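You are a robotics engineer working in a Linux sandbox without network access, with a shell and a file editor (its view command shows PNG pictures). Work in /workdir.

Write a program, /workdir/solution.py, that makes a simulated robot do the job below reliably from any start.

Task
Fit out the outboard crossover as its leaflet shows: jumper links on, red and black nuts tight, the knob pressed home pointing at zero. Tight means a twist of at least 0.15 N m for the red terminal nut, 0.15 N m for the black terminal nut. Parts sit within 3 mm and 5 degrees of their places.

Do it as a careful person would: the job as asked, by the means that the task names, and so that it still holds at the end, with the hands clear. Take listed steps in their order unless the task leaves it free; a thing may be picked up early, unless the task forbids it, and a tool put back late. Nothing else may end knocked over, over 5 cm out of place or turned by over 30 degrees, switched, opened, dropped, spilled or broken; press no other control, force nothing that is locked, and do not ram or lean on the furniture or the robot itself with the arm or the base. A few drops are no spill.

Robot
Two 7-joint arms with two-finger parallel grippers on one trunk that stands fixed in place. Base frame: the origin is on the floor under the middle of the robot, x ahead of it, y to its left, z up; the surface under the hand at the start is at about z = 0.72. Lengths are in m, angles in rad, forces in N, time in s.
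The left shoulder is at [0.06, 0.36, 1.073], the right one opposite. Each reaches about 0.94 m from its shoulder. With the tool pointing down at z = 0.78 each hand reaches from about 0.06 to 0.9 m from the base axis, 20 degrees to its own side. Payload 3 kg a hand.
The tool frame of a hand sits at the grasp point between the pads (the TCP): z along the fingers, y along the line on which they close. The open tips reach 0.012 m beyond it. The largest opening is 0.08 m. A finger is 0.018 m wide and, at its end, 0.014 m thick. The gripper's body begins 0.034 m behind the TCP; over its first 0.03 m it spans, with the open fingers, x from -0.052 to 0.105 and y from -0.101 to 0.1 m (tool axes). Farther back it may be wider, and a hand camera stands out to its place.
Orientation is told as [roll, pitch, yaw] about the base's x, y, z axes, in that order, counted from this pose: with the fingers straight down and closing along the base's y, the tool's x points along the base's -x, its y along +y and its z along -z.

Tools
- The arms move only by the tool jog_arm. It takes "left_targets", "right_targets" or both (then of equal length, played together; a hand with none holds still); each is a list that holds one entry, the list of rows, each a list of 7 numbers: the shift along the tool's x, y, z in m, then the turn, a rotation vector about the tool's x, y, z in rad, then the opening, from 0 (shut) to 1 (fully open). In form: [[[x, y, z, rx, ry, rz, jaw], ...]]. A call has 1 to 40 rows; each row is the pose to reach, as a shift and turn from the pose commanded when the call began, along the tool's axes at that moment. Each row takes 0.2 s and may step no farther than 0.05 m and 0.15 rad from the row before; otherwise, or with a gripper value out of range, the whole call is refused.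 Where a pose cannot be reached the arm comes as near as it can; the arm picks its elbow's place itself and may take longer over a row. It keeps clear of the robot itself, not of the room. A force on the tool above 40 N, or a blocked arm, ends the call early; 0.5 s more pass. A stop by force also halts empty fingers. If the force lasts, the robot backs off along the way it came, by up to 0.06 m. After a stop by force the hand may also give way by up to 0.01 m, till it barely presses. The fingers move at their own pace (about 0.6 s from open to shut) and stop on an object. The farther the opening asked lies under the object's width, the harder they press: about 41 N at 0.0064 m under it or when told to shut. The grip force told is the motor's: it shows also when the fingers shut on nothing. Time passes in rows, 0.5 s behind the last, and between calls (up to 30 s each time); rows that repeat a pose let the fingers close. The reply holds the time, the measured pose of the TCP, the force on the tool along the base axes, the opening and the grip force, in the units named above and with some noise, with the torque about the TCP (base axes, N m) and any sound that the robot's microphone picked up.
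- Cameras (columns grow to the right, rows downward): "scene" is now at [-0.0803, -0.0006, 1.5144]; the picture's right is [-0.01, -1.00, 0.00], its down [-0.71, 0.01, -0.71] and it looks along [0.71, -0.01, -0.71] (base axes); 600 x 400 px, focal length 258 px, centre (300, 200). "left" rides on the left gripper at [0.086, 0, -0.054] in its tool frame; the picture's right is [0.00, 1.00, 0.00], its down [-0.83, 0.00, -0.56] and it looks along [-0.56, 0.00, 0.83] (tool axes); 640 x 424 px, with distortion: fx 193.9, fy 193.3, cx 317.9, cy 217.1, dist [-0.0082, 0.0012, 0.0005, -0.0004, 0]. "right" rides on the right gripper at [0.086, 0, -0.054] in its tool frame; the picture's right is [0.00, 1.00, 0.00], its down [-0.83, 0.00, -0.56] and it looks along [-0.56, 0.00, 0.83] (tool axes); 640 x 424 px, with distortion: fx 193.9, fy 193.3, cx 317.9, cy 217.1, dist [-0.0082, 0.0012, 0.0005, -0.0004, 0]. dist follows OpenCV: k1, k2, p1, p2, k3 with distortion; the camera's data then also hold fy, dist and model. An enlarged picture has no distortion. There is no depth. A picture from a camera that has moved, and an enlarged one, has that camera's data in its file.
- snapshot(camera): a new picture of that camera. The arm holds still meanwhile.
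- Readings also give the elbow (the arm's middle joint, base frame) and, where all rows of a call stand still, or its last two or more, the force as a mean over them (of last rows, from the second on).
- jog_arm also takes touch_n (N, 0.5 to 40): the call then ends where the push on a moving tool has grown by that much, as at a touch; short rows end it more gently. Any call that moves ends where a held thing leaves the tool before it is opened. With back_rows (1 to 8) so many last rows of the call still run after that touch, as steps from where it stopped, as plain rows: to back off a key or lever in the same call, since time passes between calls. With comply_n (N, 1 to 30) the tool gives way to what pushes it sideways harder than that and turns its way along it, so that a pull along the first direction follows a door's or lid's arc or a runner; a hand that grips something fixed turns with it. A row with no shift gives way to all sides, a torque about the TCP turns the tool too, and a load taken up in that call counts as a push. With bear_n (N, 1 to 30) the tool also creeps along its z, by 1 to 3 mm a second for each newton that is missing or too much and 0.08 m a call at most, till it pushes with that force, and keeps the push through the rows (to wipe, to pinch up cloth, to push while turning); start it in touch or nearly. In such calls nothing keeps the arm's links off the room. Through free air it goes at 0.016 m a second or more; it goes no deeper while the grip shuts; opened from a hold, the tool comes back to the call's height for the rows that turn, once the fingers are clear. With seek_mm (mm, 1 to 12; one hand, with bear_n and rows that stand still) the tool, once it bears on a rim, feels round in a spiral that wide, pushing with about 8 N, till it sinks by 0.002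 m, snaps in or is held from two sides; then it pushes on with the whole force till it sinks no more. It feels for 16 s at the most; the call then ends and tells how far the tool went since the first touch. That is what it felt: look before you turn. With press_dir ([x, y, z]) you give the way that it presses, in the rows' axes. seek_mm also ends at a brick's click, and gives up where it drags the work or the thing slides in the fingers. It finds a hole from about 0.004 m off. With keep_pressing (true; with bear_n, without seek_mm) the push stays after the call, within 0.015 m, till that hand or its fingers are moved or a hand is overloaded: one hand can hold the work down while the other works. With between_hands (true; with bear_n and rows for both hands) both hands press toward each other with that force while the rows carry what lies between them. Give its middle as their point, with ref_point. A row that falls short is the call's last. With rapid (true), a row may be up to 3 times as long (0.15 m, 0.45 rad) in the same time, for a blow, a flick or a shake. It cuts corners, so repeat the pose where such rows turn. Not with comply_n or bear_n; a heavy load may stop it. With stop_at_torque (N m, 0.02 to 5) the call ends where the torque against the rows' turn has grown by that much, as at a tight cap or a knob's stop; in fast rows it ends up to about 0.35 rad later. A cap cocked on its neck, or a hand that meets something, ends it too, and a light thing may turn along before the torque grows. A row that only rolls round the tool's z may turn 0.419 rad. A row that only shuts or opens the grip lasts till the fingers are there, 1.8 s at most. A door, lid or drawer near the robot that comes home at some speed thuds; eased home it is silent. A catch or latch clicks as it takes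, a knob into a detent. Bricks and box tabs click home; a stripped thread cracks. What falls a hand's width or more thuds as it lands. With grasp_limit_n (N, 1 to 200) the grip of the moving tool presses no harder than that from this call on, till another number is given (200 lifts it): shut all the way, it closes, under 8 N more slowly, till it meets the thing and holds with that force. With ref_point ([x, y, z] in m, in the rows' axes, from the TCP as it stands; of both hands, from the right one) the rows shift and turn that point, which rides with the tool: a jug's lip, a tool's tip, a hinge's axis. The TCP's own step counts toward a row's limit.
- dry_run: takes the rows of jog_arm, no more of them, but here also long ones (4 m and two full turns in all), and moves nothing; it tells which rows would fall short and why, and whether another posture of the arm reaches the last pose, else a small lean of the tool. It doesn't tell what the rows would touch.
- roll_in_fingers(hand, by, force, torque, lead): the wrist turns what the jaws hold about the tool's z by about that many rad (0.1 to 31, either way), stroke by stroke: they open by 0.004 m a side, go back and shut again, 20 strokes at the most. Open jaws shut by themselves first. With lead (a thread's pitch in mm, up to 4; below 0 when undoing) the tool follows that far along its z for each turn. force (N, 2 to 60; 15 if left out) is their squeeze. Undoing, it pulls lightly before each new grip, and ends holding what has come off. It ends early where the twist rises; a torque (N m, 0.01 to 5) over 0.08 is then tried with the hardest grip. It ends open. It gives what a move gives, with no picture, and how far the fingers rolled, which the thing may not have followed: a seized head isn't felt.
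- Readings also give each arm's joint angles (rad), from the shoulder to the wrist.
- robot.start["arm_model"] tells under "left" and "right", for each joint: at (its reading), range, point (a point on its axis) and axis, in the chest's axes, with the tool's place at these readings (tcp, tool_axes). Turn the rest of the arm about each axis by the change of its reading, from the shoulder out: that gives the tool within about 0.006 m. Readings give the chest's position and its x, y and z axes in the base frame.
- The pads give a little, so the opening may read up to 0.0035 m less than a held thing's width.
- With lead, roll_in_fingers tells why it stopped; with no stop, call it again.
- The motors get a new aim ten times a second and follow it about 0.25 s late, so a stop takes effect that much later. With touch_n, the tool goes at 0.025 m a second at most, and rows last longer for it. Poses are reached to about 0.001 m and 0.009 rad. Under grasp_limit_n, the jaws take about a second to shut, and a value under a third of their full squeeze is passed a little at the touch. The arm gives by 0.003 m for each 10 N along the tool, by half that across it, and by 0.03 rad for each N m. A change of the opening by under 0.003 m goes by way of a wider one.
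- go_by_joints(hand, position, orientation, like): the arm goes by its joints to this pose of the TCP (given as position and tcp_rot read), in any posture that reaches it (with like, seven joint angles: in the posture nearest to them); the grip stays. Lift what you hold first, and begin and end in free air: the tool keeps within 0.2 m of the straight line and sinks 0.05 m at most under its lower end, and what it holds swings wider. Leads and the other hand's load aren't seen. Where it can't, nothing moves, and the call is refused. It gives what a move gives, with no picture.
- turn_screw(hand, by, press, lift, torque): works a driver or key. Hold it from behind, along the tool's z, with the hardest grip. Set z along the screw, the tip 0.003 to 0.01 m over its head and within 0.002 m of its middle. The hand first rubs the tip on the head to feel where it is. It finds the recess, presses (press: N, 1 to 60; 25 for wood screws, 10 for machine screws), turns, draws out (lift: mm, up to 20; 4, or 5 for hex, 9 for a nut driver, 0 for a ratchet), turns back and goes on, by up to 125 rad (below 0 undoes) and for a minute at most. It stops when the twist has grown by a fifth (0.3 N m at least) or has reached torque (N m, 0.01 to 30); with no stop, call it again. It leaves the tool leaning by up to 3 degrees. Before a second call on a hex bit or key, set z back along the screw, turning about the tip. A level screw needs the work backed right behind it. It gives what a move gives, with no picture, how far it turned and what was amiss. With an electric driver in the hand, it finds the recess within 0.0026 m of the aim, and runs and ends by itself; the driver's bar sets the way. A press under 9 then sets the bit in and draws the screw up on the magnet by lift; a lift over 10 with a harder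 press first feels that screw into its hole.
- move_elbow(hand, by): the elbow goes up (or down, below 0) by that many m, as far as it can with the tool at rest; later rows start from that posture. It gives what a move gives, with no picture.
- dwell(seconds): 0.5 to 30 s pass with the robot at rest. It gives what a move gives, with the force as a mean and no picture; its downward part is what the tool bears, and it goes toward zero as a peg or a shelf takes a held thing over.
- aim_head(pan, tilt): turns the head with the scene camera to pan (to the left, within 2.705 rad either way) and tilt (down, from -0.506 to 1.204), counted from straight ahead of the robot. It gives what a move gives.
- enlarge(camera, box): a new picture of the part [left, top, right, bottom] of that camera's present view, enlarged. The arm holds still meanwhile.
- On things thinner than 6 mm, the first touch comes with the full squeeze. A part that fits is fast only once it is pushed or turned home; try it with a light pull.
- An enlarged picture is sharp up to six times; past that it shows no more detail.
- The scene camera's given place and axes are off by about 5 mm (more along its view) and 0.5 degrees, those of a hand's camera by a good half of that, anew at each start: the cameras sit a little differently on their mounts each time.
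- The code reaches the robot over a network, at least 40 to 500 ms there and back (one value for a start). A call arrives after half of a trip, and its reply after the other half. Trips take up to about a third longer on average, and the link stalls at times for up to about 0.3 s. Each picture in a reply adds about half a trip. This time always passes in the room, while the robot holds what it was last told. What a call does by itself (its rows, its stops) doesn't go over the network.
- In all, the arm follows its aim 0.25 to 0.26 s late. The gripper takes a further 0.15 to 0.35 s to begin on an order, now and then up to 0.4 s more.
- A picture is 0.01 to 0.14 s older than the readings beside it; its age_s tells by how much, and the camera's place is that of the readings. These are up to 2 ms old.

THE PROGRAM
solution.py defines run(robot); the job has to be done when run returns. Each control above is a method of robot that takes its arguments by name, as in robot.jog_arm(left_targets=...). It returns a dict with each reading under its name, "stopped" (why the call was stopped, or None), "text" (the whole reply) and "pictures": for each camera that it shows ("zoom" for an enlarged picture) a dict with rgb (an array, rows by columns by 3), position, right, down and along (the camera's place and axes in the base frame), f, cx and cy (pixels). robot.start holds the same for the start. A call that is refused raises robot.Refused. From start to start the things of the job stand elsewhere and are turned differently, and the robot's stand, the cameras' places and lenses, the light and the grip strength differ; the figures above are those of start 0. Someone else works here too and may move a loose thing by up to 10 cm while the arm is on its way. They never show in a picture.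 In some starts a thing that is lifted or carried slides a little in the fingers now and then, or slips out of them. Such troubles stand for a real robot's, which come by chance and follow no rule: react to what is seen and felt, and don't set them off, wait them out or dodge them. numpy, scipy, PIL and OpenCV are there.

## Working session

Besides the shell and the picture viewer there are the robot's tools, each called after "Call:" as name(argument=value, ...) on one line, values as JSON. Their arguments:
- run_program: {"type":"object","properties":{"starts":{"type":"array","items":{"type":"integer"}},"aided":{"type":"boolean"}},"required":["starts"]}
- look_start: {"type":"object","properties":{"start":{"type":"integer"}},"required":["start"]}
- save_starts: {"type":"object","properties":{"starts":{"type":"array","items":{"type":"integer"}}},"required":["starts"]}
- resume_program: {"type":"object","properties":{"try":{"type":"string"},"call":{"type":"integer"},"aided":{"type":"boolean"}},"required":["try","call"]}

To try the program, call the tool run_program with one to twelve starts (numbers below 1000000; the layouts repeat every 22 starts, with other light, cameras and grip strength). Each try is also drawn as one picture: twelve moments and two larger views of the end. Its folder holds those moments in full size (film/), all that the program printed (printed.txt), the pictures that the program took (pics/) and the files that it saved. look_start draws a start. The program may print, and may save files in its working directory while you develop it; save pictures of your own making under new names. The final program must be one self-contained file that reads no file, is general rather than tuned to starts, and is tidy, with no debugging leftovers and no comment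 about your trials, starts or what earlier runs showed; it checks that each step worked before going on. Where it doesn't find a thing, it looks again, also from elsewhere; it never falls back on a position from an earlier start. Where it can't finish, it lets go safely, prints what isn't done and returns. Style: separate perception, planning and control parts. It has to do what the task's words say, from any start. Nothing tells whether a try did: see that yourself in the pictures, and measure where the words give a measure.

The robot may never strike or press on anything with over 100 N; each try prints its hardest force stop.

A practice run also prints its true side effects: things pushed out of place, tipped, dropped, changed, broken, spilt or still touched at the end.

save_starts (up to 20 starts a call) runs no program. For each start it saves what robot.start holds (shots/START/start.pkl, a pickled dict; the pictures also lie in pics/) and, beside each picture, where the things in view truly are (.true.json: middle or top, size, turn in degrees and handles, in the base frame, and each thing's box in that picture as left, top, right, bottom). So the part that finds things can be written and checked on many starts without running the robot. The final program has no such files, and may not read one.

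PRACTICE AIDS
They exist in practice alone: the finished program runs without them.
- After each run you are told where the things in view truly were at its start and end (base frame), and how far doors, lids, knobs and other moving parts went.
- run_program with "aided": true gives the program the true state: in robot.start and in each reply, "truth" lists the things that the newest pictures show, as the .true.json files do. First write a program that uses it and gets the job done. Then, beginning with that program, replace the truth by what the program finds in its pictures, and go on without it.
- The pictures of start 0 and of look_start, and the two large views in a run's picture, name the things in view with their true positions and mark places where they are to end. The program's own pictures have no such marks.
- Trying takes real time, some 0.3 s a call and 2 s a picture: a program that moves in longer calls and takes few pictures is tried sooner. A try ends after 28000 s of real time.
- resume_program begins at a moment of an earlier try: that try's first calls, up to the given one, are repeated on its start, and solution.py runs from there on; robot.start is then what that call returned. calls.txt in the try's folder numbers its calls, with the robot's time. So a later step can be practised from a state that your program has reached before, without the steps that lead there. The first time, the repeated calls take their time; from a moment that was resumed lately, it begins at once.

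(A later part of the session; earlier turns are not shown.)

```bash
cd /workdir/dev; sed -n 1,300p src/40_plan.py
```

```text
# ======================================================================================
# Planning: reach, clearance, grasps, routes and places to move things to
# ======================================================================================

SIDES = ("left", "right")
SHOULDERS = {"left": np.array([0.06, 0.36, 1.073]), "right": np.array([0.06, -0.36, 1.073])}
WRIST_MIDDLE = {"left": -0.785, "right": 0.785}     # of the hand's yaw, counted from the arm's bearing
WRIST_TURN = 2.65                                   # usable either way from that middle
EASY_SPAN, FULL_SPAN = 0.708, 0.717                 # from shoulder to wrist
UPPER_ARM, FOREARM, UPPER_ARM_KINK, FOREARM_KINK = 0.3266, 0.3928, 0.2553, 0.2116
WRIST_BACK, WRIST_ASIDE = 0.207, 0.088
FINGERTIP = 0.012
FINGERS_DOWN = np.diag([-1.0, 1.0, -1.0, 1.0])
TRAVEL_Z, HIGH_Z = PLATE_Z + 0.06, BENCH_Z + LEAFLET_HEIGHT + 0.08
LEANS = (0, -0.15, 0.15, -0.3, 0.3, -0.45, 0.45, 0.6, 0.75)
FULL_OPENING = 0.08
FINGER_PLAY, TIGHT_PLAY = 0.016, 0.005              # by which the jaws open wider than a part
PAD = 0.006                                         # from the TCP to the middle of the pads' grip
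CARRY_GAP = 0.012                                   # under a carried part
SAFE_FROM_EDGE = 0.09                               # of the bench, for a part that may roll


@dataclass(frozen=True, eq=False)
class Stance:
    """A hand's pose with a level closing line. The yaw is not wrapped, as the wrist's turn is limited."""
    position: np.ndarray
    yaw: float
    lean: float = 0.0       # about the closing line; above 0 the camera's side rises

    @cached_property
    def pose(self):
        return make_pose(self.position, self.yaw, (0, self.lean, 0)) @ FINGERS_DOWN

    def shifted(self, x=0.0, y=0.0, z=0.0):
        return replace(self, position=self.position + (x, y, z))

    def at_height(self, z):
        return self.shifted(z=z - self.position[2])

    def backed_off(self, distance):
        return self.shifted(*(-distance * self.pose[:3, 2]))

    def toward(self, other, share):
        return Stance(*(a + share * (b - a) for a, b in
                        ((self.position, other.position), (self.yaw, other.yaw), (self.lean, other.lean))))


PARKED = {side: Stance(np.array([0.38, y, 1.13]), 0.0) for side, y in zip(SIDES, (0.33, -0.33))}


def other_side(side):
    return SIDES[1 - SIDES.index(side)]


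def bearing(side, position):
    return float(np.arctan2(position[1] - SHOULDERS[side][1], position[0] - SHOULDERS[side][0]))


def middle_yaw(side, position):
    return bearing(side, position) + WRIST_MIDDLE[side]


def stance_at(side, position, yaw, lean=0.0):
    """The stance with that yaw, unwrapped to lie nearest to the middle of the wrist's range."""
    middle = middle_yaw(side, position)
    return Stance(np.array(position, float), middle + wrap(yaw - middle), lean)


def stance_of(side, pose):
    yaw = yaw_of(pose)
    return stance_at(side, pose[:3, 3], yaw, float(np.arctan2(-pose[:2, 2] @ heading(yaw), -pose[2, 2])))


def span_needed(side, stance):
    return length(wrist_point(side, stance) - SHOULDERS[side])


def wrist_point(side, stance):
    axis = stance.pose[:3, 2]
    flange = stance.position - WRIST_BACK * axis
    away = flange - SHOULDERS[side]
    return flange - WRIST_ASIDE * unit(away - (away @ axis) * axis)


def upright_joints(side, stance):
    """The joint angles for an upright stance with the whole arm in one vertical plane."""
    wrist = wrist_point(side, stance) - SHOULDERS[side]
    span, sign = length(wrist), np.sign(SHOULDERS[side][1])
    at_elbow = np.arccos(np.clip((UPPER_ARM ** 2 + FOREARM ** 2 - span ** 2) / (2 * UPPER_ARM * FOREARM), -1, 1))
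    shoulder = np.arccos(wrist[2] / span) - np.arcsin(FOREARM * np.sin(at_elbow) / span) - UPPER_ARM_KINK
    elbow = np.pi - at_elbow + UPPER_ARM_KINK + FOREARM_KINK
    base = bearing(side, stance.position)
    angles = (-sign * base, shoulder, 0, elbow, 0, np.pi - shoulder - elbow, sign * (stance.yaw - base))
    return [float(angle) for angle in angles]


def on_own_side(side, points):
    """Whether the hand can go there without coming near the other, parked arm."""
    return points[..., 1] * np.sign(SHOULDERS[side][1]) > -0.08 - 0.7 * np.maximum(points[..., 0] - 0.4, 0)


def reaches(side, stance):
    return (abs(stance.yaw - middle_yaw(side, stance.position)) <= WRIST_TURN and on_own_side(side, stance.position)
            and span_needed(side, stance) < (FULL_SPAN if abs(stance.lean) > 0.5 else EASY_SPAN + 0.003))


def reaches_down(side, points, spare=0.0):
    """Whether the hand gets to these points with its fingers straight down."""
    offset = points - SHOULDERS[side]
    span = np.hypot(length(offset[..., :2]) - WRIST_ASIDE, offset[..., 2] + WRIST_BACK)
    return (span < EASY_SPAN - spare) & on_own_side(side, points)


def nearest_upright(side, stance):
    """The stance with the fingers straight down, drawn in toward the shoulder until it is in reach."""
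    stance = replace(stance, lean=0.0)
    inward = -0.005 * heading(bearing(side, stance.position))
    for _ in range(100):
        if reaches_down(side, stance.position, 0.005):
            break
        stance = stance.shifted(*inward)
    return stance


def finger_points(gap):
    """Points on the fingers' lower and outer faces, in the tool frame."""
    profile = ((0, FINGERTIP), (0.007, FINGERTIP), (0.0145, FINGERTIP), (0.021, -0.005), (0.028, -0.022))
    return np.array([(x, s * (gap / 2 + y), z) for x in (-0.009, 0, 0.009) for s in (-1, 1) for y, z in profile])


GRIPPER_POINTS = np.vstack([
    grid(np.linspace(-0.022, 0.022, 3), np.linspace(-0.103, 0.103, 15), [-0.033]),
    grid([-0.033, 0.033], np.linspace(-0.103, 0.103, 15), [-0.045, -0.075]),
    grid([-0.055, -0.04], [-0.02, 0, 0.02], [-0.039, -0.055, -0.07]),
    grid(np.linspace(0.05, 0.11, 5), [-0.022, 0, 0.022], [-0.042, -0.058, -0.074, -0.09]),
    np.c_[0.06 * heading(np.arange(12) * np.pi / 6).T, np.full(12, -0.11)]])
UNDER_BALL = np.array([(0, 0, -1)] + [(*(r * heading(a)), -np.sqrt(1 - r * r))
                                      for r in (0.6, 1.0) for a in np.arange(8) * np.pi / 4])


def arm_points(side, stance):
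    """Points on the underside of the gripper's body, the wrist and the forearm."""
    wrist = wrist_point(side, stance)
    inward = unit(SHOULDERS[side] - wrist)
    balls = [stance.position - WRIST_BACK * stance.pose[:3, 2], wrist, wrist + 0.07 * inward, wrist + 0.14 * inward]
    return np.vstack([transform(stance.pose, GRIPPER_POINTS), *(ball + 0.072 * UNDER_BALL for ball in balls)])


def outside(pose, half, points):
    """Level distance of points from a rectangle round the pose."""
    local = (points[..., :2] - pose[:2, 3]) @ pose[:2, :2]
    return length(np.maximum(np.abs(local) - half, 0))


def distance_to_part(part, points):
    if part.kind is not LINK and abs(part.pose[2, 2]) > 0.99:
        return np.maximum(length(points[..., :2] - part.xy) - part.kind.radius, 0)
    return outside(*part.footprint, points)


@dataclass
class World:
    """What is known to stand on the bench."""
    box: np.ndarray = None
    leaflet: np.ndarray = None
    bench: BenchMap = None
    parts: list = field(default_factory=list)
    fitted: list = field(default_factory=list)
    failed: list = field(default_factory=list)      # stances at which a grasp went wrong

    @property
    def bodies(self):
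        """The shapes and poses of the box, then of what is fitted, then of the closely seen parts."""
        return [(BOX, self.box), *fitted_bodies(self.box, self.fitted),
                *(part.body for part in self.parts if part.measured or part.on_box)]

    def with_box_shifted(self, shift):
        return replace(self, box=make_pose(shift) @ self.box)

    def without(self, part):
        return replace(self, parts=[other for other in self.parts if other is not part])

    def past_leaflet(self, point):
        """How far a point lies behind the line of the leaflet's lower edge, where the wall is not far."""
        return 0.0 if self.leaflet is None else max(transform(inverse(self.leaflet), (*point[:2], BENCH_Z))[0], 0.0)

    def leaflet_height(self, points, margin=0.01):
        if self.leaflet is None:
            return np.full(points.shape[:-1], BENCH_Z)
        x, y = np.moveaxis((points[..., :2] - self.leaflet[:2, 3]) @ self.leaflet[:2, :2], -1, 0)
        under = (np.abs(y) < LEAFLET_HALF + 2 * margin) & (x < 0.4)
        return BENCH_Z + under * np.clip((x + margin) * LEAFLET_SLOPE, 0, LEAFLET_HEIGHT + margin)

    def box_height(self, points, margin, exact):
        """With `exact`, the gaps between the posts count as free."""
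        local = transform(inverse(self.box), points)
        if not exact:
            return PLATE_Z + BOX_OUTLINE.top_at(local, margin)
        tops = [site.kind.seat_z + site.kind.shape.top_at(local - (site.x, site.y, 0), margin) for site in self.fitted]
        return PLATE_Z + np.max([BOX.top_at(local, margin), *tops], 0)

    def clearance(self, points, margin=0.005, exact=False):
        """The least height of the points over all that stands there, each thing widened by a margin."""
        height = self.leaflet_height(points, 2 * margin)
        if outside(self.box, BOX_HALF, points).min() < 2 * margin:
            height = np.maximum(height, self.box_height(points, margin, exact))
        for part in self.parts:
            height = np.maximum(height, part.corners[:, 2].max() * (distance_to_part(part, points) < margin))
        return float((points[:, 2] - height).min())

    def failures_at(self, stance):
        return sum(length(stance.position - other.position) < 0.012 and abs(stance.yaw - other.yaw) < 0.5
                   and abs(stance.lean - other.lean) < 0.1 for other in self.failed)


@dataclass
class Grasp:
    side: str
    stance: Stance
    width: float
    play: float = FINGER_PLAY
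    ready: bool = False     # whether the part can be fitted as it is held
    cost: float = 0.0

    @property
    def opening(self):
        return min(self.width + self.play, FULL_OPENING)


def holds(part):
    """Each way to hold a part: the closing line and the place between the pads, in its frame, and the width."""
    kind = part.kind
    pad = (0, 0, kind.grip_z - PAD if part.upright else 0.6 * kind.height)
    if kind is LINK:
        ways = [((1, 0, 0), pad, kind.width), ((0, 1, 0), pad, 2 * HAT_HALF)]
        ways += [((0, 0, 1), (0, y, kind.height / 2), kind.height) for y in (-0.009, 0.009)]
        ways += [((0, 1, 0), (0, 0, LINK_SHEET / 2), 2 * LINK_HALF[1])] * (not part.upright)
    else:
        ways = [((*heading(angle), 0), pad, kind.width) for angle in np.arange(12) * np.pi / 12]
        ways += [((0, 0, 1), (0, 0, kind.height / 2), kind.height)]
    return [(sign * np.array(line), pad, width) for line, pad, width in ways for sign in (1, -1)]


def grasp_options(side, part, leans):
    """Each grasp in which the pads would close on the part."""
    up = part.pose[:3, 2]
    for lean, (line, pad, width) in product(leans, holds(part)):
        line = part.pose[:3, :3] @ line
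        if abs(line[2]) > (0.5 if part.kind is LINK else 0.15):
            continue
        stance = stance_at(side, transform(part.pose, pad), np.arctan2(-line[0], line[1]), lean).backed_off(PAD)
        if part.kind is LINK and width == 2 * HAT_HALF:
            if stance.pose[:3, 2] @ up > 0.05:
                continue
            over_sheet = ((transform(stance.pose, finger_points(width)) - part.pose[:3, 3]) @ up).min() - LINK_SHEET
            stance = stance.shifted(*(up * max(0, 0.0015 - over_sheet)))
        over_surface = transform(stance.pose, finger_points(width))[:, 2].min() - part.surface_z
        ready = part.upright and lean == 0 and width == part.kind.width
        cost = 3 * max(abs(line[2]) - 0.15, 0) + (width + FINGER_PLAY > FULL_OPENING)
        yield Grasp(side, stance.shifted(z=max(0, 0.003 - over_surface)), width, ready=ready, cost=cost)


def rated(world, grasp):
    """The grasp with the play that its fingers have and with how awkward it is; None if it is not possible."""
    side, stance = grasp.side, grasp.stance
    if not reaches(side, stance) or world.failures_at(stance) > 1:
        return None
    for play, margin, penalty in ((FINGER_PLAY, 0.005, 0), (TIGHT_PLAY, 0.002, 0.5)):
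        grasp = replace(grasp, play=play)
        if world.clearance(transform(stance.pose, finger_points(grasp.opening)), margin, exact=True) > 0.001:
            break
    else:
        return None
    body = arm_points(side, stance)
    clearance = world.clearance(body)
    if clearance < 0.005:
        return None
    over_clutter = world.bench.cluttered(body[body[:, 2] < BENCH_Z + 0.075]).sum()
    stretch = max(span_needed(side, stance) - EASY_SPAN + 0.003, 0)
    turn = abs(stance.yaw - bearing(side, stance.position))
    cost = (2 * abs(stance.lean) + 20 * max(0.025 - clearance, 0) + 0.02 * over_clutter + 40 * stretch + 0.1 * turn
            + length(stance.position[:2] - SHOULDERS[side][:2]) + 0.4 * world.failures_at(stance))
    return replace(grasp, cost=grasp.cost + cost + penalty)


def possible_grasps(world, part, sides=SIDES, leans=LEANS):
    """The possible grasps of a part, those with the least lean first."""
    rest = world.without(part)
    for lean, side in product(leans, sides):
        if length(part.middle - SHOULDERS[side]) < 0.97:
            yield from filter(None, (rated(rest, grasp) for grasp in grasp_options(side, part, [lean])))


def can_grasp(world, part, sides=SIDES):
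    return any(possible_grasps(world, part, sides))


def cheapest(options):
    return min(options, key=lambda option: option.cost, default=None)
```

```bash
cd /workdir/dev; sed -n 301,600p src/40_plan.py; cat src/50_control.py
```

```text
def stances_for_site(side, site, box, grip, height):
    """The stances that put a part, held at `grip`, over its site with its underside at `height`."""
    spins = {LINK: (0, np.pi), KNOB: (0,)}.get(site.kind, np.arange(24) * np.pi / 12)
    stances = []
    for spin in spins:
        goal = site.pose(box, height) @ make_pose(yaw=spin)
        stance = stance_of(side, goal @ inverse(grip))
        if site.kind in NUTS or abs(stance.lean) < 0.025:
            stance = replace(stance, lean=0.0)
        stances.append(stance.shifted(*(goal[:3, 3] - (stance.pose @ grip)[:3, 3])))
    return [stance for stance in stances if reaches(side, stance)]


def works_at(world, side, site):
    """Whether the arm reaches a site from above."""
    return bool(reaches_down(side, site.pose(world.box, 0.02)[:3, 3], 0.003))


def ready_grasps(world, part, site):
    """The grasps of a part with which that arm can go on to fit it at the site."""
    sides = [side for side in SIDES if works_at(world, side, site)]
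    for grasp in possible_grasps(world, part, sides, [0]):
        if grasp.ready and (part.kind in NUTS or any(
                abs(goal.yaw - middle_yaw(grasp.side, goal.position)) < WRIST_TURN - 0.15 for goal in
                stances_for_site(grasp.side, site, world.box, inverse(grasp.stance.pose) @ part.pose, part.kind.pin_top))):
            yield grasp


def can_fit(world, part, todo):
    return any(any(ready_grasps(world, part, site)) for site in todo if site.kind is part.kind)


def plan_route(world, side, start, goal):
    """Stances from start to goal: up, across above all that stands there, and down."""
    for level in (TRAVEL_Z, TRAVEL_Z + 0.04, TRAVEL_Z + 0.1, HIGH_Z):
        up, down = (stance.at_height(max(stance.position[2], level)) for stance in (start, goal))
        across = [up, down]
        if abs(start.lean - goal.lean) > 0.05 or abs(start.lean) > 0.05 and abs(start.yaw - goal.yaw) > 0.4:
            across = [up, nearest_upright(side, up), nearest_upright(side, down), down]
        samples = [a.toward(b, share) for a, b in zip(across, across[1:]) for share in np.linspace(0, 1, 16)]
        if min(world.clearance(arm_points(side, stance)) for stance in samples) > 0.01:
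            break
    return [*across, goal]


def plan_carry(world, side, held, start, goal):
    """Stances that take a held part from start to goal, no higher than it takes to clear what lies between."""
    way, angle = length(goal.position - start.position), np.hypot(goal.yaw - start.yaw, goal.lean - start.lean)
    count = 3 * int(max(way / 0.02, angle / 0.25) + 1)
    line = [start.toward(goal, share) for share in np.linspace(0, 1, count + 1)]
    load = np.vstack([held.corners, finger_points(held.kind.width)])
    heights = []
    for stance in line:
        points = transform(stance.pose, load)
        gap = min(world.clearance(points, 0.012), world.clearance(arm_points(side, stance)))
        if world.bench.cluttered(points).any():
            gap = min(gap, points[:, 2].min() - BENCH_Z - 0.03)
        heights.append(stance.position[2] + CARRY_GAP - gap)
    heights = np.minimum(np.maximum.accumulate(heights), np.maximum.accumulate(heights[::-1])[::-1])
    apart = np.maximum(np.abs(np.subtract.outer(range(count + 1), range(count + 1))) - 2, 0)
    heights = (heights - 1.5 * apart * way / count).max(1)
    return [stance.at_height(z) for stance, z in list(zip(line, heights))[::3]] + [goal]


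def settled(part):
    """How a part that is let go just over the bench comes to rest."""
    tilt = min((UPRIGHT, ON_SIDE, UPSIDE_DOWN), key=lambda rest: abs(rest - tilt_of(part.pose)))
    yaw = np.arctan2(part.pose[1, 2], part.pose[0, 2]) if tilt == ON_SIDE else yaw_of(part.pose)
    return Part(part.kind, resting_pose(part.kind, (*part.xy, BENCH_Z), yaw, tilt))


def carried(part, start, goal):
    return part.moved(goal.pose @ inverse(start.pose))


def plan_set_down(world, part, grasp, accept, turn=0.0, tip=0.0, most=150):
    """The nearest stance, turned and tipped so, that leaves a held part at a free place that `accept` takes."""
    rest = world.without(part)
    stance = replace(grasp.stance, yaw=grasp.stance.yaw + turn, lean=grasp.stance.lean + tip)
    held = carried(part, grasp.stance, stance)
    lowest = min(held.corners[:, 2].min(), transform(stance.pose, finger_points(grasp.width))[:, 2].min() - 0.002)
    landed = settled(held)
    shifts = level_shifts(0.45, 0.015)
    to_edge = world.bench.read(world.bench.to_edge, landed.middle + shifts)
    shifts = shifts[np.argsort(length(shifts) + 3 * np.maximum(SAFE_FROM_EDGE - to_edge, 0))]
    places, room = landed.middle + shifts, part.kind.radius + 0.025
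    free = (world.bench.room_at(places) > room) & (outside(world.box, BOX_HALF, places) > room)
    for other in rest.parts:
        free &= distance_to_part(other, places) > room
    goals = ((shift, stance.shifted(*shift[:2], BENCH_Z - lowest)) for shift in shifts[free])
    for shift, goal in islice((pair for pair in goals if rated(rest, replace(grasp, stance=pair[1]))), most):
        nudged = [landed.moved(make_pose(shift - back * unit(shift))) for back in (0, 0.006)]
        if all(accept(replace(rest, parts=[*rest.parts, place]), place) for place in nudged):
            return goal
    return None


@dataclass
class Action:
    """With a part and a site: fit it. With a part and a goal: move it. With only a goal: slide the box."""
    grasp: Grasp
    part: Part = None
    site: Site = None
    goal: Stance = None

    @property
    def cost(self):
        return self.grasp.cost


def plan_move(world, part, accepts, turns=(0.0,)):
    """An action that moves a part to where the first possible one of `accepts` holds; or None."""
    grasps = filter(None, (cheapest(possible_grasps(world, part, [side])) for side in SIDES))
    for accept, grasp, turn in product(accepts, sorted(grasps, key=lambda grasp: grasp.cost), turns):
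        goal = plan_set_down(world, part, grasp, accept, turn, most=900 // len(turns))
        if goal:
            return Action(grasp, part, goal=goal)
    return None


def tipping_grasps(world, part):
    """Each grasp of a fallen part, with a change of lean that lets it drop a quarter turn toward upright."""
    tilt = tilt_of(part.pose)
    for grasp in possible_grasps(world, part, leans=(max(LEANS), min(LEANS))):
        tip = -np.sign(grasp.stance.lean) * min(tilt, max(LEANS) - min(LEANS))
        after = carried(part, grasp.stance, replace(grasp.stance, lean=grasp.stance.lean + tip)).pose
        if tilt_of(after) < tilt - abs(tip) + 0.05 and (part.kind is not LINK or abs(after[2, 1]) < 0.2):
            yield grasp, tip


def plan_righting(world, part):
    """An action that tips a fallen part toward upright, or moves it to where there is room for that."""
    for grasp, tip in sorted(tipping_grasps(world, part), key=lambda option: option[0].cost)[:6]:
        goal = plan_set_down(world, part, grasp, lambda then, moved: True, tip=tip)
        if goal:
            return Action(grasp, part, goal=goal)
    return plan_move(world, part, [lambda then, moved: moved.upright or any(tipping_grasps(then, moved))],
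                     (0.0, 0.8, -0.8, 1.6, -1.6, 2.4, -2.4))


def in_the_way(box, shift, part):
    """Whether the sliding box would meet the part, or end too near it to pick it up."""
    passing = min(outside(box, BOX_HALF, part.corners - share * shift).min() for share in np.linspace(0.2, 1, 6))
    before, after = (outside(box, BOX_HALF, part.xy - share * shift[:2]) for share in (0, 1))
    return not part.on_box and (passing < 0.01 or after < min(0.045, before - 0.003))


def box_shift_costs(world, todo, shifts):
    """For each shift of the box: the way slid, and the sites and parts then not shared by one arm."""
    way = length(shifts)
    cost = 0.5 * way + 0.03 * (way > 0) + 1.5 * np.maximum(way - 0.04, 0)
    weight = 1.0 if world.fitted else 0.0       # bare posts hold the box less well than a link does
    next_served = np.zeros(len(shifts), bool)
    for site in todo:
        places = site.pose(world.box, 0.02)[:3, 3] + shifts
        serves = {side: reaches_down(side, places, 0.003 + 0.008 * (way > 0)) for side in SIDES}
        cost += 0.3 * weight * ~(serves["left"] | serves["right"])
        next_served |= (site.kind is todo[0].kind) & (serves["left"] | serves["right"])
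        parts = [part for part in world.parts if part.kind is site.kind]
        for part in parts:
            takers = [serves[side] for side in SIDES if reaches_down(side, part.middle + (0, 0, 0.01))]
            if takers:
                cost += 0.1 * max(weight, site.kind is LINK) / len(parts) ** 2 * ~np.any(takers, 0)
    rim = transform(world.box, grid(np.linspace(-1, 1, 9) * BOX_HALF[0], np.linspace(-1, 1, 7) * BOX_HALF[1], [0]))
    rims = rim + shifts[:, None]
    cost += 10 * (world.bench.room_at(rims).min(1) < min(0.015, world.bench.room_at(rim).min()))
    return cost + 3 * ~next_served + 10 * (world.leaflet_height(rims).max(1) > world.leaflet_height(rim).max())


def plan_box_shift(world, todo, stranded):
    """Where to slide the box for the sites still to do and to free a part: (shift, grasp, parts in its way) or None."""
    shifts = level_shifts(0.2, 0.01).round(3)
    costs = box_shift_costs(world, todo, shifts)
    lowest, best = np.inf, None
    for index in np.argsort(costs)[:600]:
        shift, cost = shifts[index], costs[index]
        if cost >= min(lowest, 10):
            break
        if not shift.any():
            lowest, best = (lowest, best) if stranded else (cost, None)
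            continue
        blocking = [part for part in world.parts if in_the_way(world.box, shift, part)]
        cost += 0.15 * len(blocking)
        if cost >= lowest or stranded and not can_grasp(world.with_box_shifted(0.8 * shift), stranded):
            continue
        grasp = plan_box_grasp(world, shift)
        if grasp and all(can_grasp(world, part) for part in blocking):
            lowest, best = cost, (shift, grasp, blocking)
    return best


def box_grasp_options(world, side, shift):
    """Each way to slide the box: by a link's hat, by a post between the pads, or with shut fingers behind a post."""
    def at(x, y, z, yaw, lean):
        return stance_at(side, transform(world.box, (x, y, z + 0.006 * abs(lean))), yaw, lean).backed_off(PAD)

    along, linked = np.arctan2(shift[1], shift[0]), [site.x for site in world.fitted if site.kind is LINK]
    for x, flip in product((RED_X, BLACK_X), (0, np.pi)):
        if x in linked:
            yield from (Grasp(side, at(x, 0, 0.017, yaw_of(world.box) + np.pi / 2 + flip, lean), LINK.width, cost=abs(lean))
                        for lean in LEANS)
            continue
        for y in (-POST_Y, POST_Y):
            yield Grasp(side, at(x, y, 0.0145, along + np.pi / 2 + flip, 0), 2 * POST_RADIUS, cost=0.5)
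            for lean in (0.3, 0.55):
                behind = at(x, y, 0.014, along + flip, lean * np.cos(flip)).shifted(*(-0.018 * unit(shift)))
                yield Grasp(side, behind, 0.0, 0.0, cost=1.5 + lean)


def plan_box_grasp(world, shift):
    """The best grasp by which to slide the box; it is the better, the less it would turn the box."""
    def cost(grasp):
        to_middle = world.box[:3, 3] - grasp.stance.position
        return (grasp.cost + 5 * abs(np.cross(to_middle, unit(shift))[2]) + 2 * to_middle @ unit(shift)
                + 0.03 * abs(grasp.stance.yaw - bearing(grasp.side, grasp.stance.position))
                + 0.4 * world.failures_at(grasp.stance) ** 2)

    for grasp in sorted((option for side in SIDES for option in box_grasp_options(world, side, shift)), key=cost):
        ends = ((world, grasp.stance), (world.with_box_shifted(shift), grasp.stance.shifted(*shift)))
        if all(reaches(grasp.side, stance) and then.clearance(arm_points(grasp.side, stance)) > 0.004 for then, stance in ends):
            return grasp
    return None


def plan_slide(world, todo, stranded):
    """An action that slides the box, or that first clears its way; None if it had best stay."""
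    sliding = plan_box_shift(world, todo, stranded)
    if not sliding:
        return None
    shift, grasp, blocking = sliding
    after = world.with_box_shifted(shift)
    cut_off = [part for part in world.parts if not part.on_box and not can_grasp(after, part) and can_grasp(world, part)]
    accepts = [lambda then, moved, test=test: not in_the_way(world.box, shift, moved)
               and test(then.with_box_shifted(shift), moved) for test in (partial(can_fit, todo=todo), can_grasp)]
    slide = Action(grasp, goal=grasp.stance.shifted(*shift))
    return next(filter(None, (plan_move(world, part, accepts) for part in blocking + cut_off)), slide)


def plan_action(world, todo):
    """What to do next toward the sites of the first kind still to do; None if nothing would help."""
    sites = [site for site in todo if site.kind is todo[0].kind]
    wanted = [part for part in world.parts if part.kind is todo[0].kind]
    strays = [part for part in world.parts if part.on_box and can_grasp(world, part)]
    action = cheapest(Action(grasp, part, site) for part, site in product(strays or wanted, sites)
                      if part in wanted for grasp in ready_grasps(world, part, site))
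    for part in strays:
        action = action or plan_move(world, part, [can_grasp])
    for part in wanted:
        action = action or (None if part.upright or part.on_box else plan_righting(world, part))
    if action:
        return action

    stranded = None if any(can_grasp(world, part) for part in wanted) else next(
        (part for part in wanted if not part.on_box and can_grasp(world.with_box_shifted((9, 0, 0)), part)), None)
    accepts = [partial(can_fit, todo=sites), lambda then, moved: all(can_grasp(then, moved, [side]) for side in SIDES)]
    moves = (plan_move(world, part, [accept]) for accept, part in product(accepts, wanted) if part.upright)
    return plan_slide(world, todo, stranded) or next(filter(None, moves), None)
# ======================================================================================
# Control: the arms, their grippers and the cameras
# ======================================================================================

MOST_ROWS, ROW_TURN, ROW_ROLL = 40, 0.13, 0.4
FREE_STEP, CARRY_STEP, GENTLE_STEP = 0.04, 0.025, 0.004
FULL_GRIP = 200
HAND_VIEW = (640, 424, 193.9, (317.9, 217.1))       # width, height, focal length, centre
HAND_MOUNT = make_pose((0.086, 0, -0.054), turn=(0, -0.597, 0)) @ make_pose(yaw=np.pi / 2)


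class Dropped(Trouble):
    """The part is no longer between the fingers."""


def crop_round(pixels, size, smallest):
    """The [left, top, right, bottom] of the view's shape that holds the pixels and lies in the view."""
    size = np.array(size, float)
    low, high = np.clip(pixels.min(0), 0, size), np.clip(pixels.max(0), 0, size)
    half = size / 2 * np.clip(((high - low) / size).max(), smallest, 1)
    middle = np.clip((low + high) / 2, half, size - half)
    return [int(round(value)) for value in (*(middle - half), *(middle + half))]


class Rig:
    """The robot, with its latest readings."""

    def __init__(self, robot):
        self.robot, self.reading = robot, robot.start
        self.arms = {side: Arm(self, side) for side in SIDES}

    def call(self, control, **arguments):
        try:
            reply = getattr(self.robot, control)(**arguments)
        except self.robot.Refused as refusal:
            raise Trouble(f"{control} was refused: {refusal}") from refusal
        if "left_position" in reply:
            self.reading = reply
        return reply

    def scene_picture(self, points):
        """The scene camera's view of the points, joined from four enlarged pictures."""
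        def placed(shot, rgb):
            pose = make_pose(shot["position"])
            pose[:3, :3] = np.c_[shot["right"], shot["down"], shot["along"]]
            return Picture(rgb, pose, shot["f"], (shot["cx"], shot["cy"]))

        whole = self.call("snapshot", camera="scene")["pictures"]["scene"]
        view = placed(whole, whole["rgb"])
        left, top, right, _ = crop_round(view.project(points), view.size, 1 / 3)
        width = (right - left) // 6 * 3
        height = width * 2 // 3
        tiles = [[self.call("enlarge", camera="scene", box=[u, v, u + width, v + height])["pictures"]["zoom"]
                  for u in (left, left + width)] for v in (top, top + height)]
        return placed(tiles[0][0], np.vstack([np.hstack([tile["rgb"] for tile in row]) for row in tiles]))


class Arm:
    def __init__(self, rig, side):
        self.rig, self.side = rig, side
        self.aim = self.pose    # the pose last commanded, from which rows are counted
        self.opening = FULL_OPENING
        self.mount, self.calibrated = HAND_MOUNT, False
        self.held = None        # the part in the fingers, with its pose in the tool frame

    def read(self, name):
        return self.rig.reading[f"{self.side}_{name}"]

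    @property
    def pose(self):
        pose = make_pose(self.read("position"))
        pose[:3, :3] = Rotation.from_euler("xyz", self.read("tcp_rot")).as_matrix()
        return pose @ FINGERS_DOWN

    @property
    def stance(self):
        return stance_of(self.side, self.aim)

    @property
    def gap(self):
        return self.read("finger_gap")

    @property
    def elbow_strayed(self):
        return abs(self.read("joint angles")[2]) > 0.3

    def jog(self, poses, **options):
        """Go through the poses, one to a row, at the present opening; why the call stopped, or None."""
        rows, turn = [], np.zeros(3)
        for local in inverse(self.aim) @ np.array(poses):
            short = Rotation.from_matrix(local[:3, :3]).as_rotvec()
            turn = min((short, short - 2 * np.pi * unit(short)), key=lambda vector: length(vector - turn))
            rows.append([*map(float, (*local[:3, 3], *turn)), self.opening / FULL_OPENING])
        stopped = self.rig.call("jog_arm", **{f"{self.side}_targets": [rows]}, **options)["stopped"]
        self.aim = self.pose if stopped or "bear_n" in options else poses[-1]
        if self.held and (self.gap < 0.001 or "left the tool" in (stopped or "")):
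            name, self.held = self.held.kind.name, None
            raise Dropped(f"the {name} slipped out of the fingers")
        return stopped

    def follow(self, stances, step, turn=None, **options):
        """Go straight from stance to stance; why the move stopped early, or None."""
        path = []
        for start, end in zip([self.stance, *stances], stances):
            way, angle = length(end.position - start.position), np.hypot(end.yaw - start.yaw, end.lean - start.lean)
            only_rolls = bool(path) and start.lean == end.lean == 0 and way < 0.0005 * angle
            rows = max(way / step, angle / (turn or (ROW_ROLL if only_rolls else ROW_TURN)))
            count = max(1, int(np.ceil(rows)))
            if rows > 0.02 or not path:
                path += [start.toward(end, (k + 1) / count).pose for k in range(count)]
        path.append(path[-1])
        for first in range(0, len(path), MOST_ROWS):
            stopped = self.jog(path[first:first + MOST_ROWS], **options)
            if stopped:
                return stopped
        return None

    def error(self, stance):
        """By how much the hand misses a stance, counting a turn by its effect 0.05 m away."""
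        local = inverse(self.pose) @ stance.pose
        return max(length(local[:3, 3]), 0.05 * Rotation.from_matrix(local[:3, :3]).magnitude())

    def move(self, *stances, step=None, tolerance=0.003, **options):
        """A move through free air, which has to arrive."""
        goal = stances[-1]
        stopped = self.follow(stances, step or (CARRY_STEP if self.held else FREE_STEP), **options)
        for attempt in range(3):
            if stopped or self.error(goal) < tolerance:
                break
            if attempt:
                self.aim = self.pose
            stopped = self.follow([goal], CARRY_STEP, **options)
        if stopped or self.error(goal) > 0.004:
            self.aim = self.pose
            raise Trouble(f"the {self.side} hand did not arrive: {stopped or 'out of reach'}")

    def glide(self, stance):
        """Go by the joints to an upright stance, ending with the elbow right above the arm's line."""
        try:
            stopped = self.rig.call("go_by_joints", hand=self.side, position=stance.position.tolist(),
                                    orientation=[0.0, 0.0, float(wrap(stance.yaw))],
                                    like=upright_joints(self.side, stance))["stopped"]
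        except Trouble:
            return self.move(stance)
        self.aim = self.pose if stopped else stance.pose
        if stopped:
            raise Trouble(f"the {self.side} hand did not arrive: {stopped}")

    def feel(self, stance, force, step=GENTLE_STEP):
        """Go toward a stance until the hand pushes with that force; whether it met anything."""
        return self.follow([stance], step, touch_n=force) is not None

    def open(self, gap):
        self.opening, self.held = min(gap, FULL_OPENING), None
        self.jog([self.aim])

    def shut(self, force=FULL_GRIP):
        self.opening = 0.0
        self.jog([self.aim], grasp_limit_n=force)

    def grasp(self, width, force=FULL_GRIP, tolerance=0.003):
        """Shut the fingers on a thing of that width."""
        self.shut(force)
        if abs(self.gap - width) > tolerance:
            self.jog([self.aim] * 3)
        if abs(self.gap - width) > tolerance or self.gap < 0.001:
            raise Trouble(f"the fingers stopped at {1000 * self.gap:.0f} mm instead of {1000 * width:.0f} mm")

    def look(self, points):
        """An enlarged picture of the points, from the hand's camera."""
        self.rig.call("dwell", seconds=0.5)
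        *size, focal, centre = HAND_VIEW
        camera = self.pose @ self.mount
        local = transform(inverse(camera), points)
        pixels = centre + focal * local[:, :2] / np.maximum(local[:, 2:], 0.01)
        shot = self.rig.call("enlarge", camera=self.side, box=crop_round(pixels, size, 1 / 6))["pictures"]["zoom"]
        return Picture(shot["rgb"], camera, shot["f"], (shot["cx"], shot["cy"]), (hand_shape(self.gap), self.pose))

    def look_round(self, point, radius):
        """An enlarged picture that shows a ball round the point."""
        axes = (self.pose @ self.mount)[:3, :2].T
        return self.look(np.asarray(point) + radius * np.vstack([axes, -axes]))
```

```bash
cd /workdir/dev; sed -n 1,270p src/60_job.py
```

```text
# ======================================================================================
# The job
# ======================================================================================

WORK_AREA = np.array([(x, s * y, BENCH_Z) for x, y in ((0.2, 0.35), (0.5, 0.55), (1.12, 0.55)) for s in (-1, 1)])
PARTS_RANGE = 0.5           # parts are sought this far from the box
MOST_TROUBLES, MOST_ACTIONS, MOST_SEARCHES = 25, 80, 3
TOUCH, SLIDING_FORCE = 5.0, 26.0
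RUNNING_GRIP, SNUG_TORQUE = 14, 0.10
TIGHT_TORQUES, TORQUE_PER_GRIP = (0.21, 0.28), 0.0125     # N m; as much as the grip can pass on, within these
RUNNING_Z = PLATE_Z + SHOULDER_TOP + LINK_HEIGHT + 0.0028 + FINGERTIP     # the tips then clear a link's hat
STROKE_SINK, STROKE_RISE, NUT_PLAY = 0.0008, 0.005, 0.009
USUAL_STROKES, MOST_STROKES = 9, 16
TIGHTENING_Z = PLATE_Z + 0.028
SEAT_TOLERANCE, POINTER_TOLERANCE = 0.0012, np.radians(2)


class Job:
    def __init__(self, robot):
        self.rig = Rig(robot)
        self.world = World()
        self.scene, self.scene_error = None, np.zeros(3)
        self.stale = True       # the world needs a new survey
        self.troubles = 0
        self.in_vain = 0        # surveys in a row that found no part for the next step
        self.mirages = []       # blobs that turned out to be no part
        self.begun = None       # the site on which a part may already sit
        self.origin = None      # the stance at which the held part was picked up

    @property
    def todo(self):
        return [site for site in SITES if site not in self.world.fitted]

    def run(self):
        for _ in range(MOST_ACTIONS):
            if not self.todo or self.troubles > MOST_TROUBLES or self.in_vain >= MOST_SEARCHES:
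                break
            try:
                self.advance()
            except Trouble as trouble:
                print(f"Trying again: {trouble}.")
                self.troubles += 1
                self.recover()

    def advance(self):
        """Do one thing toward the first site that is not done."""
        if self.stale:
            self.survey()
        if self.begun in self.todo and not any(part.on_box for part in self.world.parts):
            return self.resume(self.begun)
        action = self.choose_action()
        arm = self.take(action.grasp.side)
        if action.part is None:
            self.slide_box(arm, action)
        elif action.goal:
            self.move_part(arm, action)
        else:
            self.pick_up(arm, action.part, action.grasp)
            self.put_on(arm, action.site)
            self.make_fast(arm, action.site)

    def recover(self):
        """Put back what is held, let go and rise."""
        self.stale = True
        for arm, attempt in product(self.rig.arms.values(), range(2)):
            try:
                if arm.held:
                    self.set_down(arm, self.origin)
                elif arm.stance.position[2] < TRAVEL_Z - 0.005:
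                    arm.open(arm.gap + 0.01)
                    arm.move(arm.stance.at_height(TRAVEL_Z))
            except Trouble as trouble:
                print(f"While clearing the {arm.side} hand: {trouble}.")

    def finish(self):
        self.recover()
        for arm in self.rig.arms.values():
            try:
                self.park(arm)
            except Trouble as trouble:
                print(f"While parking: {trouble}.")
        print("Not done: " + ", ".join(site.name for site in self.todo) + "." if self.todo else "All parts are fitted.")

    # ---- getting about

    def travel(self, arm, stance):
        here = arm.stance
        if here.position[2] > HIGH_Z + 0.01:
            arm.glide(nearest_upright(arm.side, stance.at_height(max(stance.position[2], HIGH_Z))))
        elif arm.elbow_strayed and not arm.held and abs(here.lean) < 0.02 and here.position[2] > TRAVEL_Z - 0.002:
            arm.glide(here)
        if arm.held:
            arm.move(*plan_carry(self.world, arm.side, arm.held, arm.stance, stance))
        elif arm.error(stance) > 0.001:
            arm.move(*plan_route(self.world, arm.side, arm.stance, stance))

    def park(self, arm):
        if arm.error(PARKED[arm.side]) < 0.02:
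            return
        if self.world.box is None:
            arm.move(arm.stance.at_height(max(arm.stance.position[2], HIGH_Z)))
        elif arm.stance.position[2] < HIGH_Z - 0.07:
            self.travel(arm, nearest_upright(arm.side, arm.stance.at_height(HIGH_Z)))
        arm.glide(PARKED[arm.side])

    def take(self, side):
        """The arm to work with next; the other one is parked."""
        self.park(self.rig.arms[other_side(side)])
        arm = self.rig.arms[side]
        if not arm.calibrated:
            self.calibrate(arm)
        return arm

    def nearer_side(self, point):
        return min(SIDES, key=lambda side: length(point[:2] - SHOULDERS[side][:2]))

    def view_stance(self, arm, point, z, turn=0.0):
        """The upright stance at that height nearest to being over the point, and not behind the leaflet."""
        stance = Stance(np.array([*point[:2], z]), bearing(arm.side, point) + turn)
        if self.world.past_leaflet(point):
            stance = stance.shifted(*(-self.world.past_leaflet(point) * self.world.leaflet[:3, 0]))
        return nearest_upright(arm.side, stance)

    # ---- looking

    def survey(self):
        """Find the box, the leaflet and the loose parts with the scene camera; look closer if anything is amiss."""
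        for arm in self.rig.arms.values():
            self.park(arm)
        self.scene = self.rig.scene_picture(WORK_AREA)
        self.scene.pose = make_pose(self.scene_error) @ self.scene.pose
        self.read_scene()
        if self.troubles or self.missing_kinds():
            self.search_parts()
        self.stale = False

    def read_scene(self):
        world = self.world
        box = find_box(self.scene, (0.65, 0), 0.4, world.fitted)
        world.box = self.search_box() if box is None else box
        if world.leaflet is None:
            world.leaflet = find_leaflet(self.scene, world.box)
        world.parts = []
        self.note_finds(self.scene)
        world.bench = BenchMap(self.scene, world.box, world.parts)

    def search_box(self):
        """Look for the box from above with each hand in turn."""
        for arm in self.rig.arms.values():
            arm.move(PARKED[arm.side].shifted(x=0.2, y=-0.5 * PARKED[arm.side].position[1]))
            box = find_box(arm.look(WORK_AREA), (0.65, 0), 0.4, self.world.fitted)
            self.park(arm)
            if box is not None:
                return box
        raise Trouble("the box is not to be seen")

    def missing_kinds(self):
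        wanted, known = [site.kind for site in self.todo], [part.kind for part in self.world.parts]
        return [kind for kind in dict.fromkeys(wanted) if known.count(kind) < wanted.count(kind)]

    def search_parts(self):
        """Look from above for dropped and missing parts: on the box from three sides, then all round it."""
        world = self.world
        arm = self.take(self.nearer_side(world.box[:3, 3]))
        self.measure_box(arm)
        pictures = self.view_box(arm)
        for kind in dict.fromkeys([self.todo[0].kind, *self.missing_kinds()]):
            self.note_stray(find_on_box(pictures, world.box, world.bodies, kind))
        for picture in pictures:
            self.note_finds(picture)
        for point in world.box[:3, 3] + grid((0.12, -0.12), (0.12, -0.12, 0.33, -0.33), [0]):
            if self.missing_kinds():
                arm = self.take(self.nearer_side(point))
                arm.opening = FULL_OPENING
                self.travel(arm, self.view_stance(arm, point + (0.05, 0, 0), BENCH_Z + 0.3))
                pictures.append(arm.look_round(point, 0.24))
                self.note_finds(pictures[-1])
        for picture in pictures:
            self.note_finds(picture, leftovers=True)

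    def note_finds(self, picture, leftovers=False):
        """Enter the new parts that a picture shows on the bench; with `leftovers`, any blob of a missing kind."""
        world = self.world
        if leftovers and not self.missing_kinds():
            return
        for part in find_parts(picture, world.bodies, world.leaflet, leftovers):
            rough = [other for other in world.parts if not other.measured and not other.on_box]
            within = length(part.xy - world.box[:2, 3]) < PARTS_RANGE and world.past_leaflet(part.xy) < 0.1
            if within and not is_among(part, rough + self.mirages) and (not leftovers or part.kind in self.missing_kinds()):
                world.parts.append(part)

    def note_stray(self, part):
        """Enter a part found on the box, unless it sits on a site of its own."""
        if part is None or is_among(part, self.mirages):
            return
        site = next((site for site in self.todo if site.bears(self.world.box, part)), None)
        if site:
            self.begun = site
        else:       # the scene camera may have taken it for a part on the bench behind the box
            self.world.parts = [other for other in self.world.parts if other.on_box] + [part]
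            self.note_finds(self.scene)

    def note_part(self, part):
        """Enter a part in the world, in place of any known part at the same spot."""
        self.world.parts = [other for other in self.world.parts
                            if length(other.xy - part.xy) > (0.005 if other.measured else 0.016)] + [part]

    def view_box(self, arm):
        """Pictures of the whole box from three sides."""
        middle = self.world.box[:3, 3]
        outward = np.r_[heading(bearing(arm.side, middle)), 0]
        arm.opening = FULL_OPENING
        pictures = []
        for turn, ahead, z in ((-1.5, -0.06, 0.14), (0, 0.03, 0.12), (1.5, -0.06, 0.11)):
            self.travel(arm, self.view_stance(arm, middle + ahead * outward, PLATE_Z + z, turn))
            pictures.append(arm.look_round(middle, 0.115))
        return pictures

    def calibrate(self, arm):
        """Find how the hand's camera really sits, from three views of the box."""
        world, middle = self.world, self.world.box[:3, 3]
        pictures = self.view_box(arm)
        fit = calibrate_camera(pictures, world.box, world.fitted)
        if not fit or fit.support < 0.68:
            raise Trouble("the box is not where the scene camera showed it")
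        first = not any(other.calibrated for other in self.rig.arms.values())
        arm.mount, arm.calibrated = inverse(arm.pose) @ pictures[-1].pose, True
        if first and length(fit.pose[:3, 3] - middle) < 0.03:
            self.scene_error = fit.pose[:3, 3] - middle
            self.scene.pose = make_pose(self.scene_error) @ self.scene.pose
            world.leaflet = None
            self.read_scene()
        world.box = fit.pose

    def track_box(self, arm, others=()):
        """Measure the box from where the hand is. If it is gone, find it again; whether it had stayed."""
        world = self.world
        corners = transform(world.box, grid((-0.1, 0.1), (-0.066, 0.066), [0]))
        near = arm.stance.position + np.clip(corners - arm.stance.position, -0.09, 0.09)
        picture = arm.look(np.c_[near[:, :2], corners[:, 2]])
        box = best_shift(picture, BOX, world.box, level_shifts(0.008, 0.001), fitted_bodies(world.box, world.fitted))
        fit = fit_box([picture], box, world.fitted, (0.003, 0.002), others)
        if fit.support > 0.55:
            world.box = fit.pose
            return True
        self.travel(arm, self.view_stance(arm, world.box[:3, 3] + (0.05, 0, 0), PLATE_Z + 0.22))
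        box = find_box(arm.look_round(world.box[:3, 3], 0.22), world.box[:2, 3], 0.15, world.fitted)
        if box is None:
            raise Trouble("the box is not where it was")
        world.box = box
        return False

    def examine(self, arm, part, grasp=None):
        """Measure a part from close by, and from a second side unless it plainly stands upright."""
        world = self.world
        z, radius = TRAVEL_Z + 0.02 * part.on_box, part.kind.radius + 0.02
        stance = grasp.stance.at_height(z) if grasp and grasp.stance.lean == 0 else self.view_stance(arm, part.xy, z)
        arm.opening = FULL_OPENING
        self.travel(arm, stance)
        world.parts.remove(part)
        others = world.bodies
        pictures = [arm.look_round(part.middle, radius)]
        near = [other for other in find_parts(pictures[0], others, world.leaflet)
                if other.kind in look_alikes(part.kind) and length(other.xy - part.xy) < 0.03 and not part.on_box]
        guess = min(near, key=lambda other: length(other.xy - part.xy), default=part)
        found, support = measure_part(pictures, guess, others, part)
        if support < 0.8 or not found.upright:
            self.travel(arm, replace(stance, yaw=stance.yaw + np.copysign(1.6, middle_yaw(arm.side, stance.position) - stance.yaw)))
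            pictures.append(arm.look_round(found.middle, radius))
            found, support = measure_part(pictures, found if support > 0.6 else guess, others, part)
```

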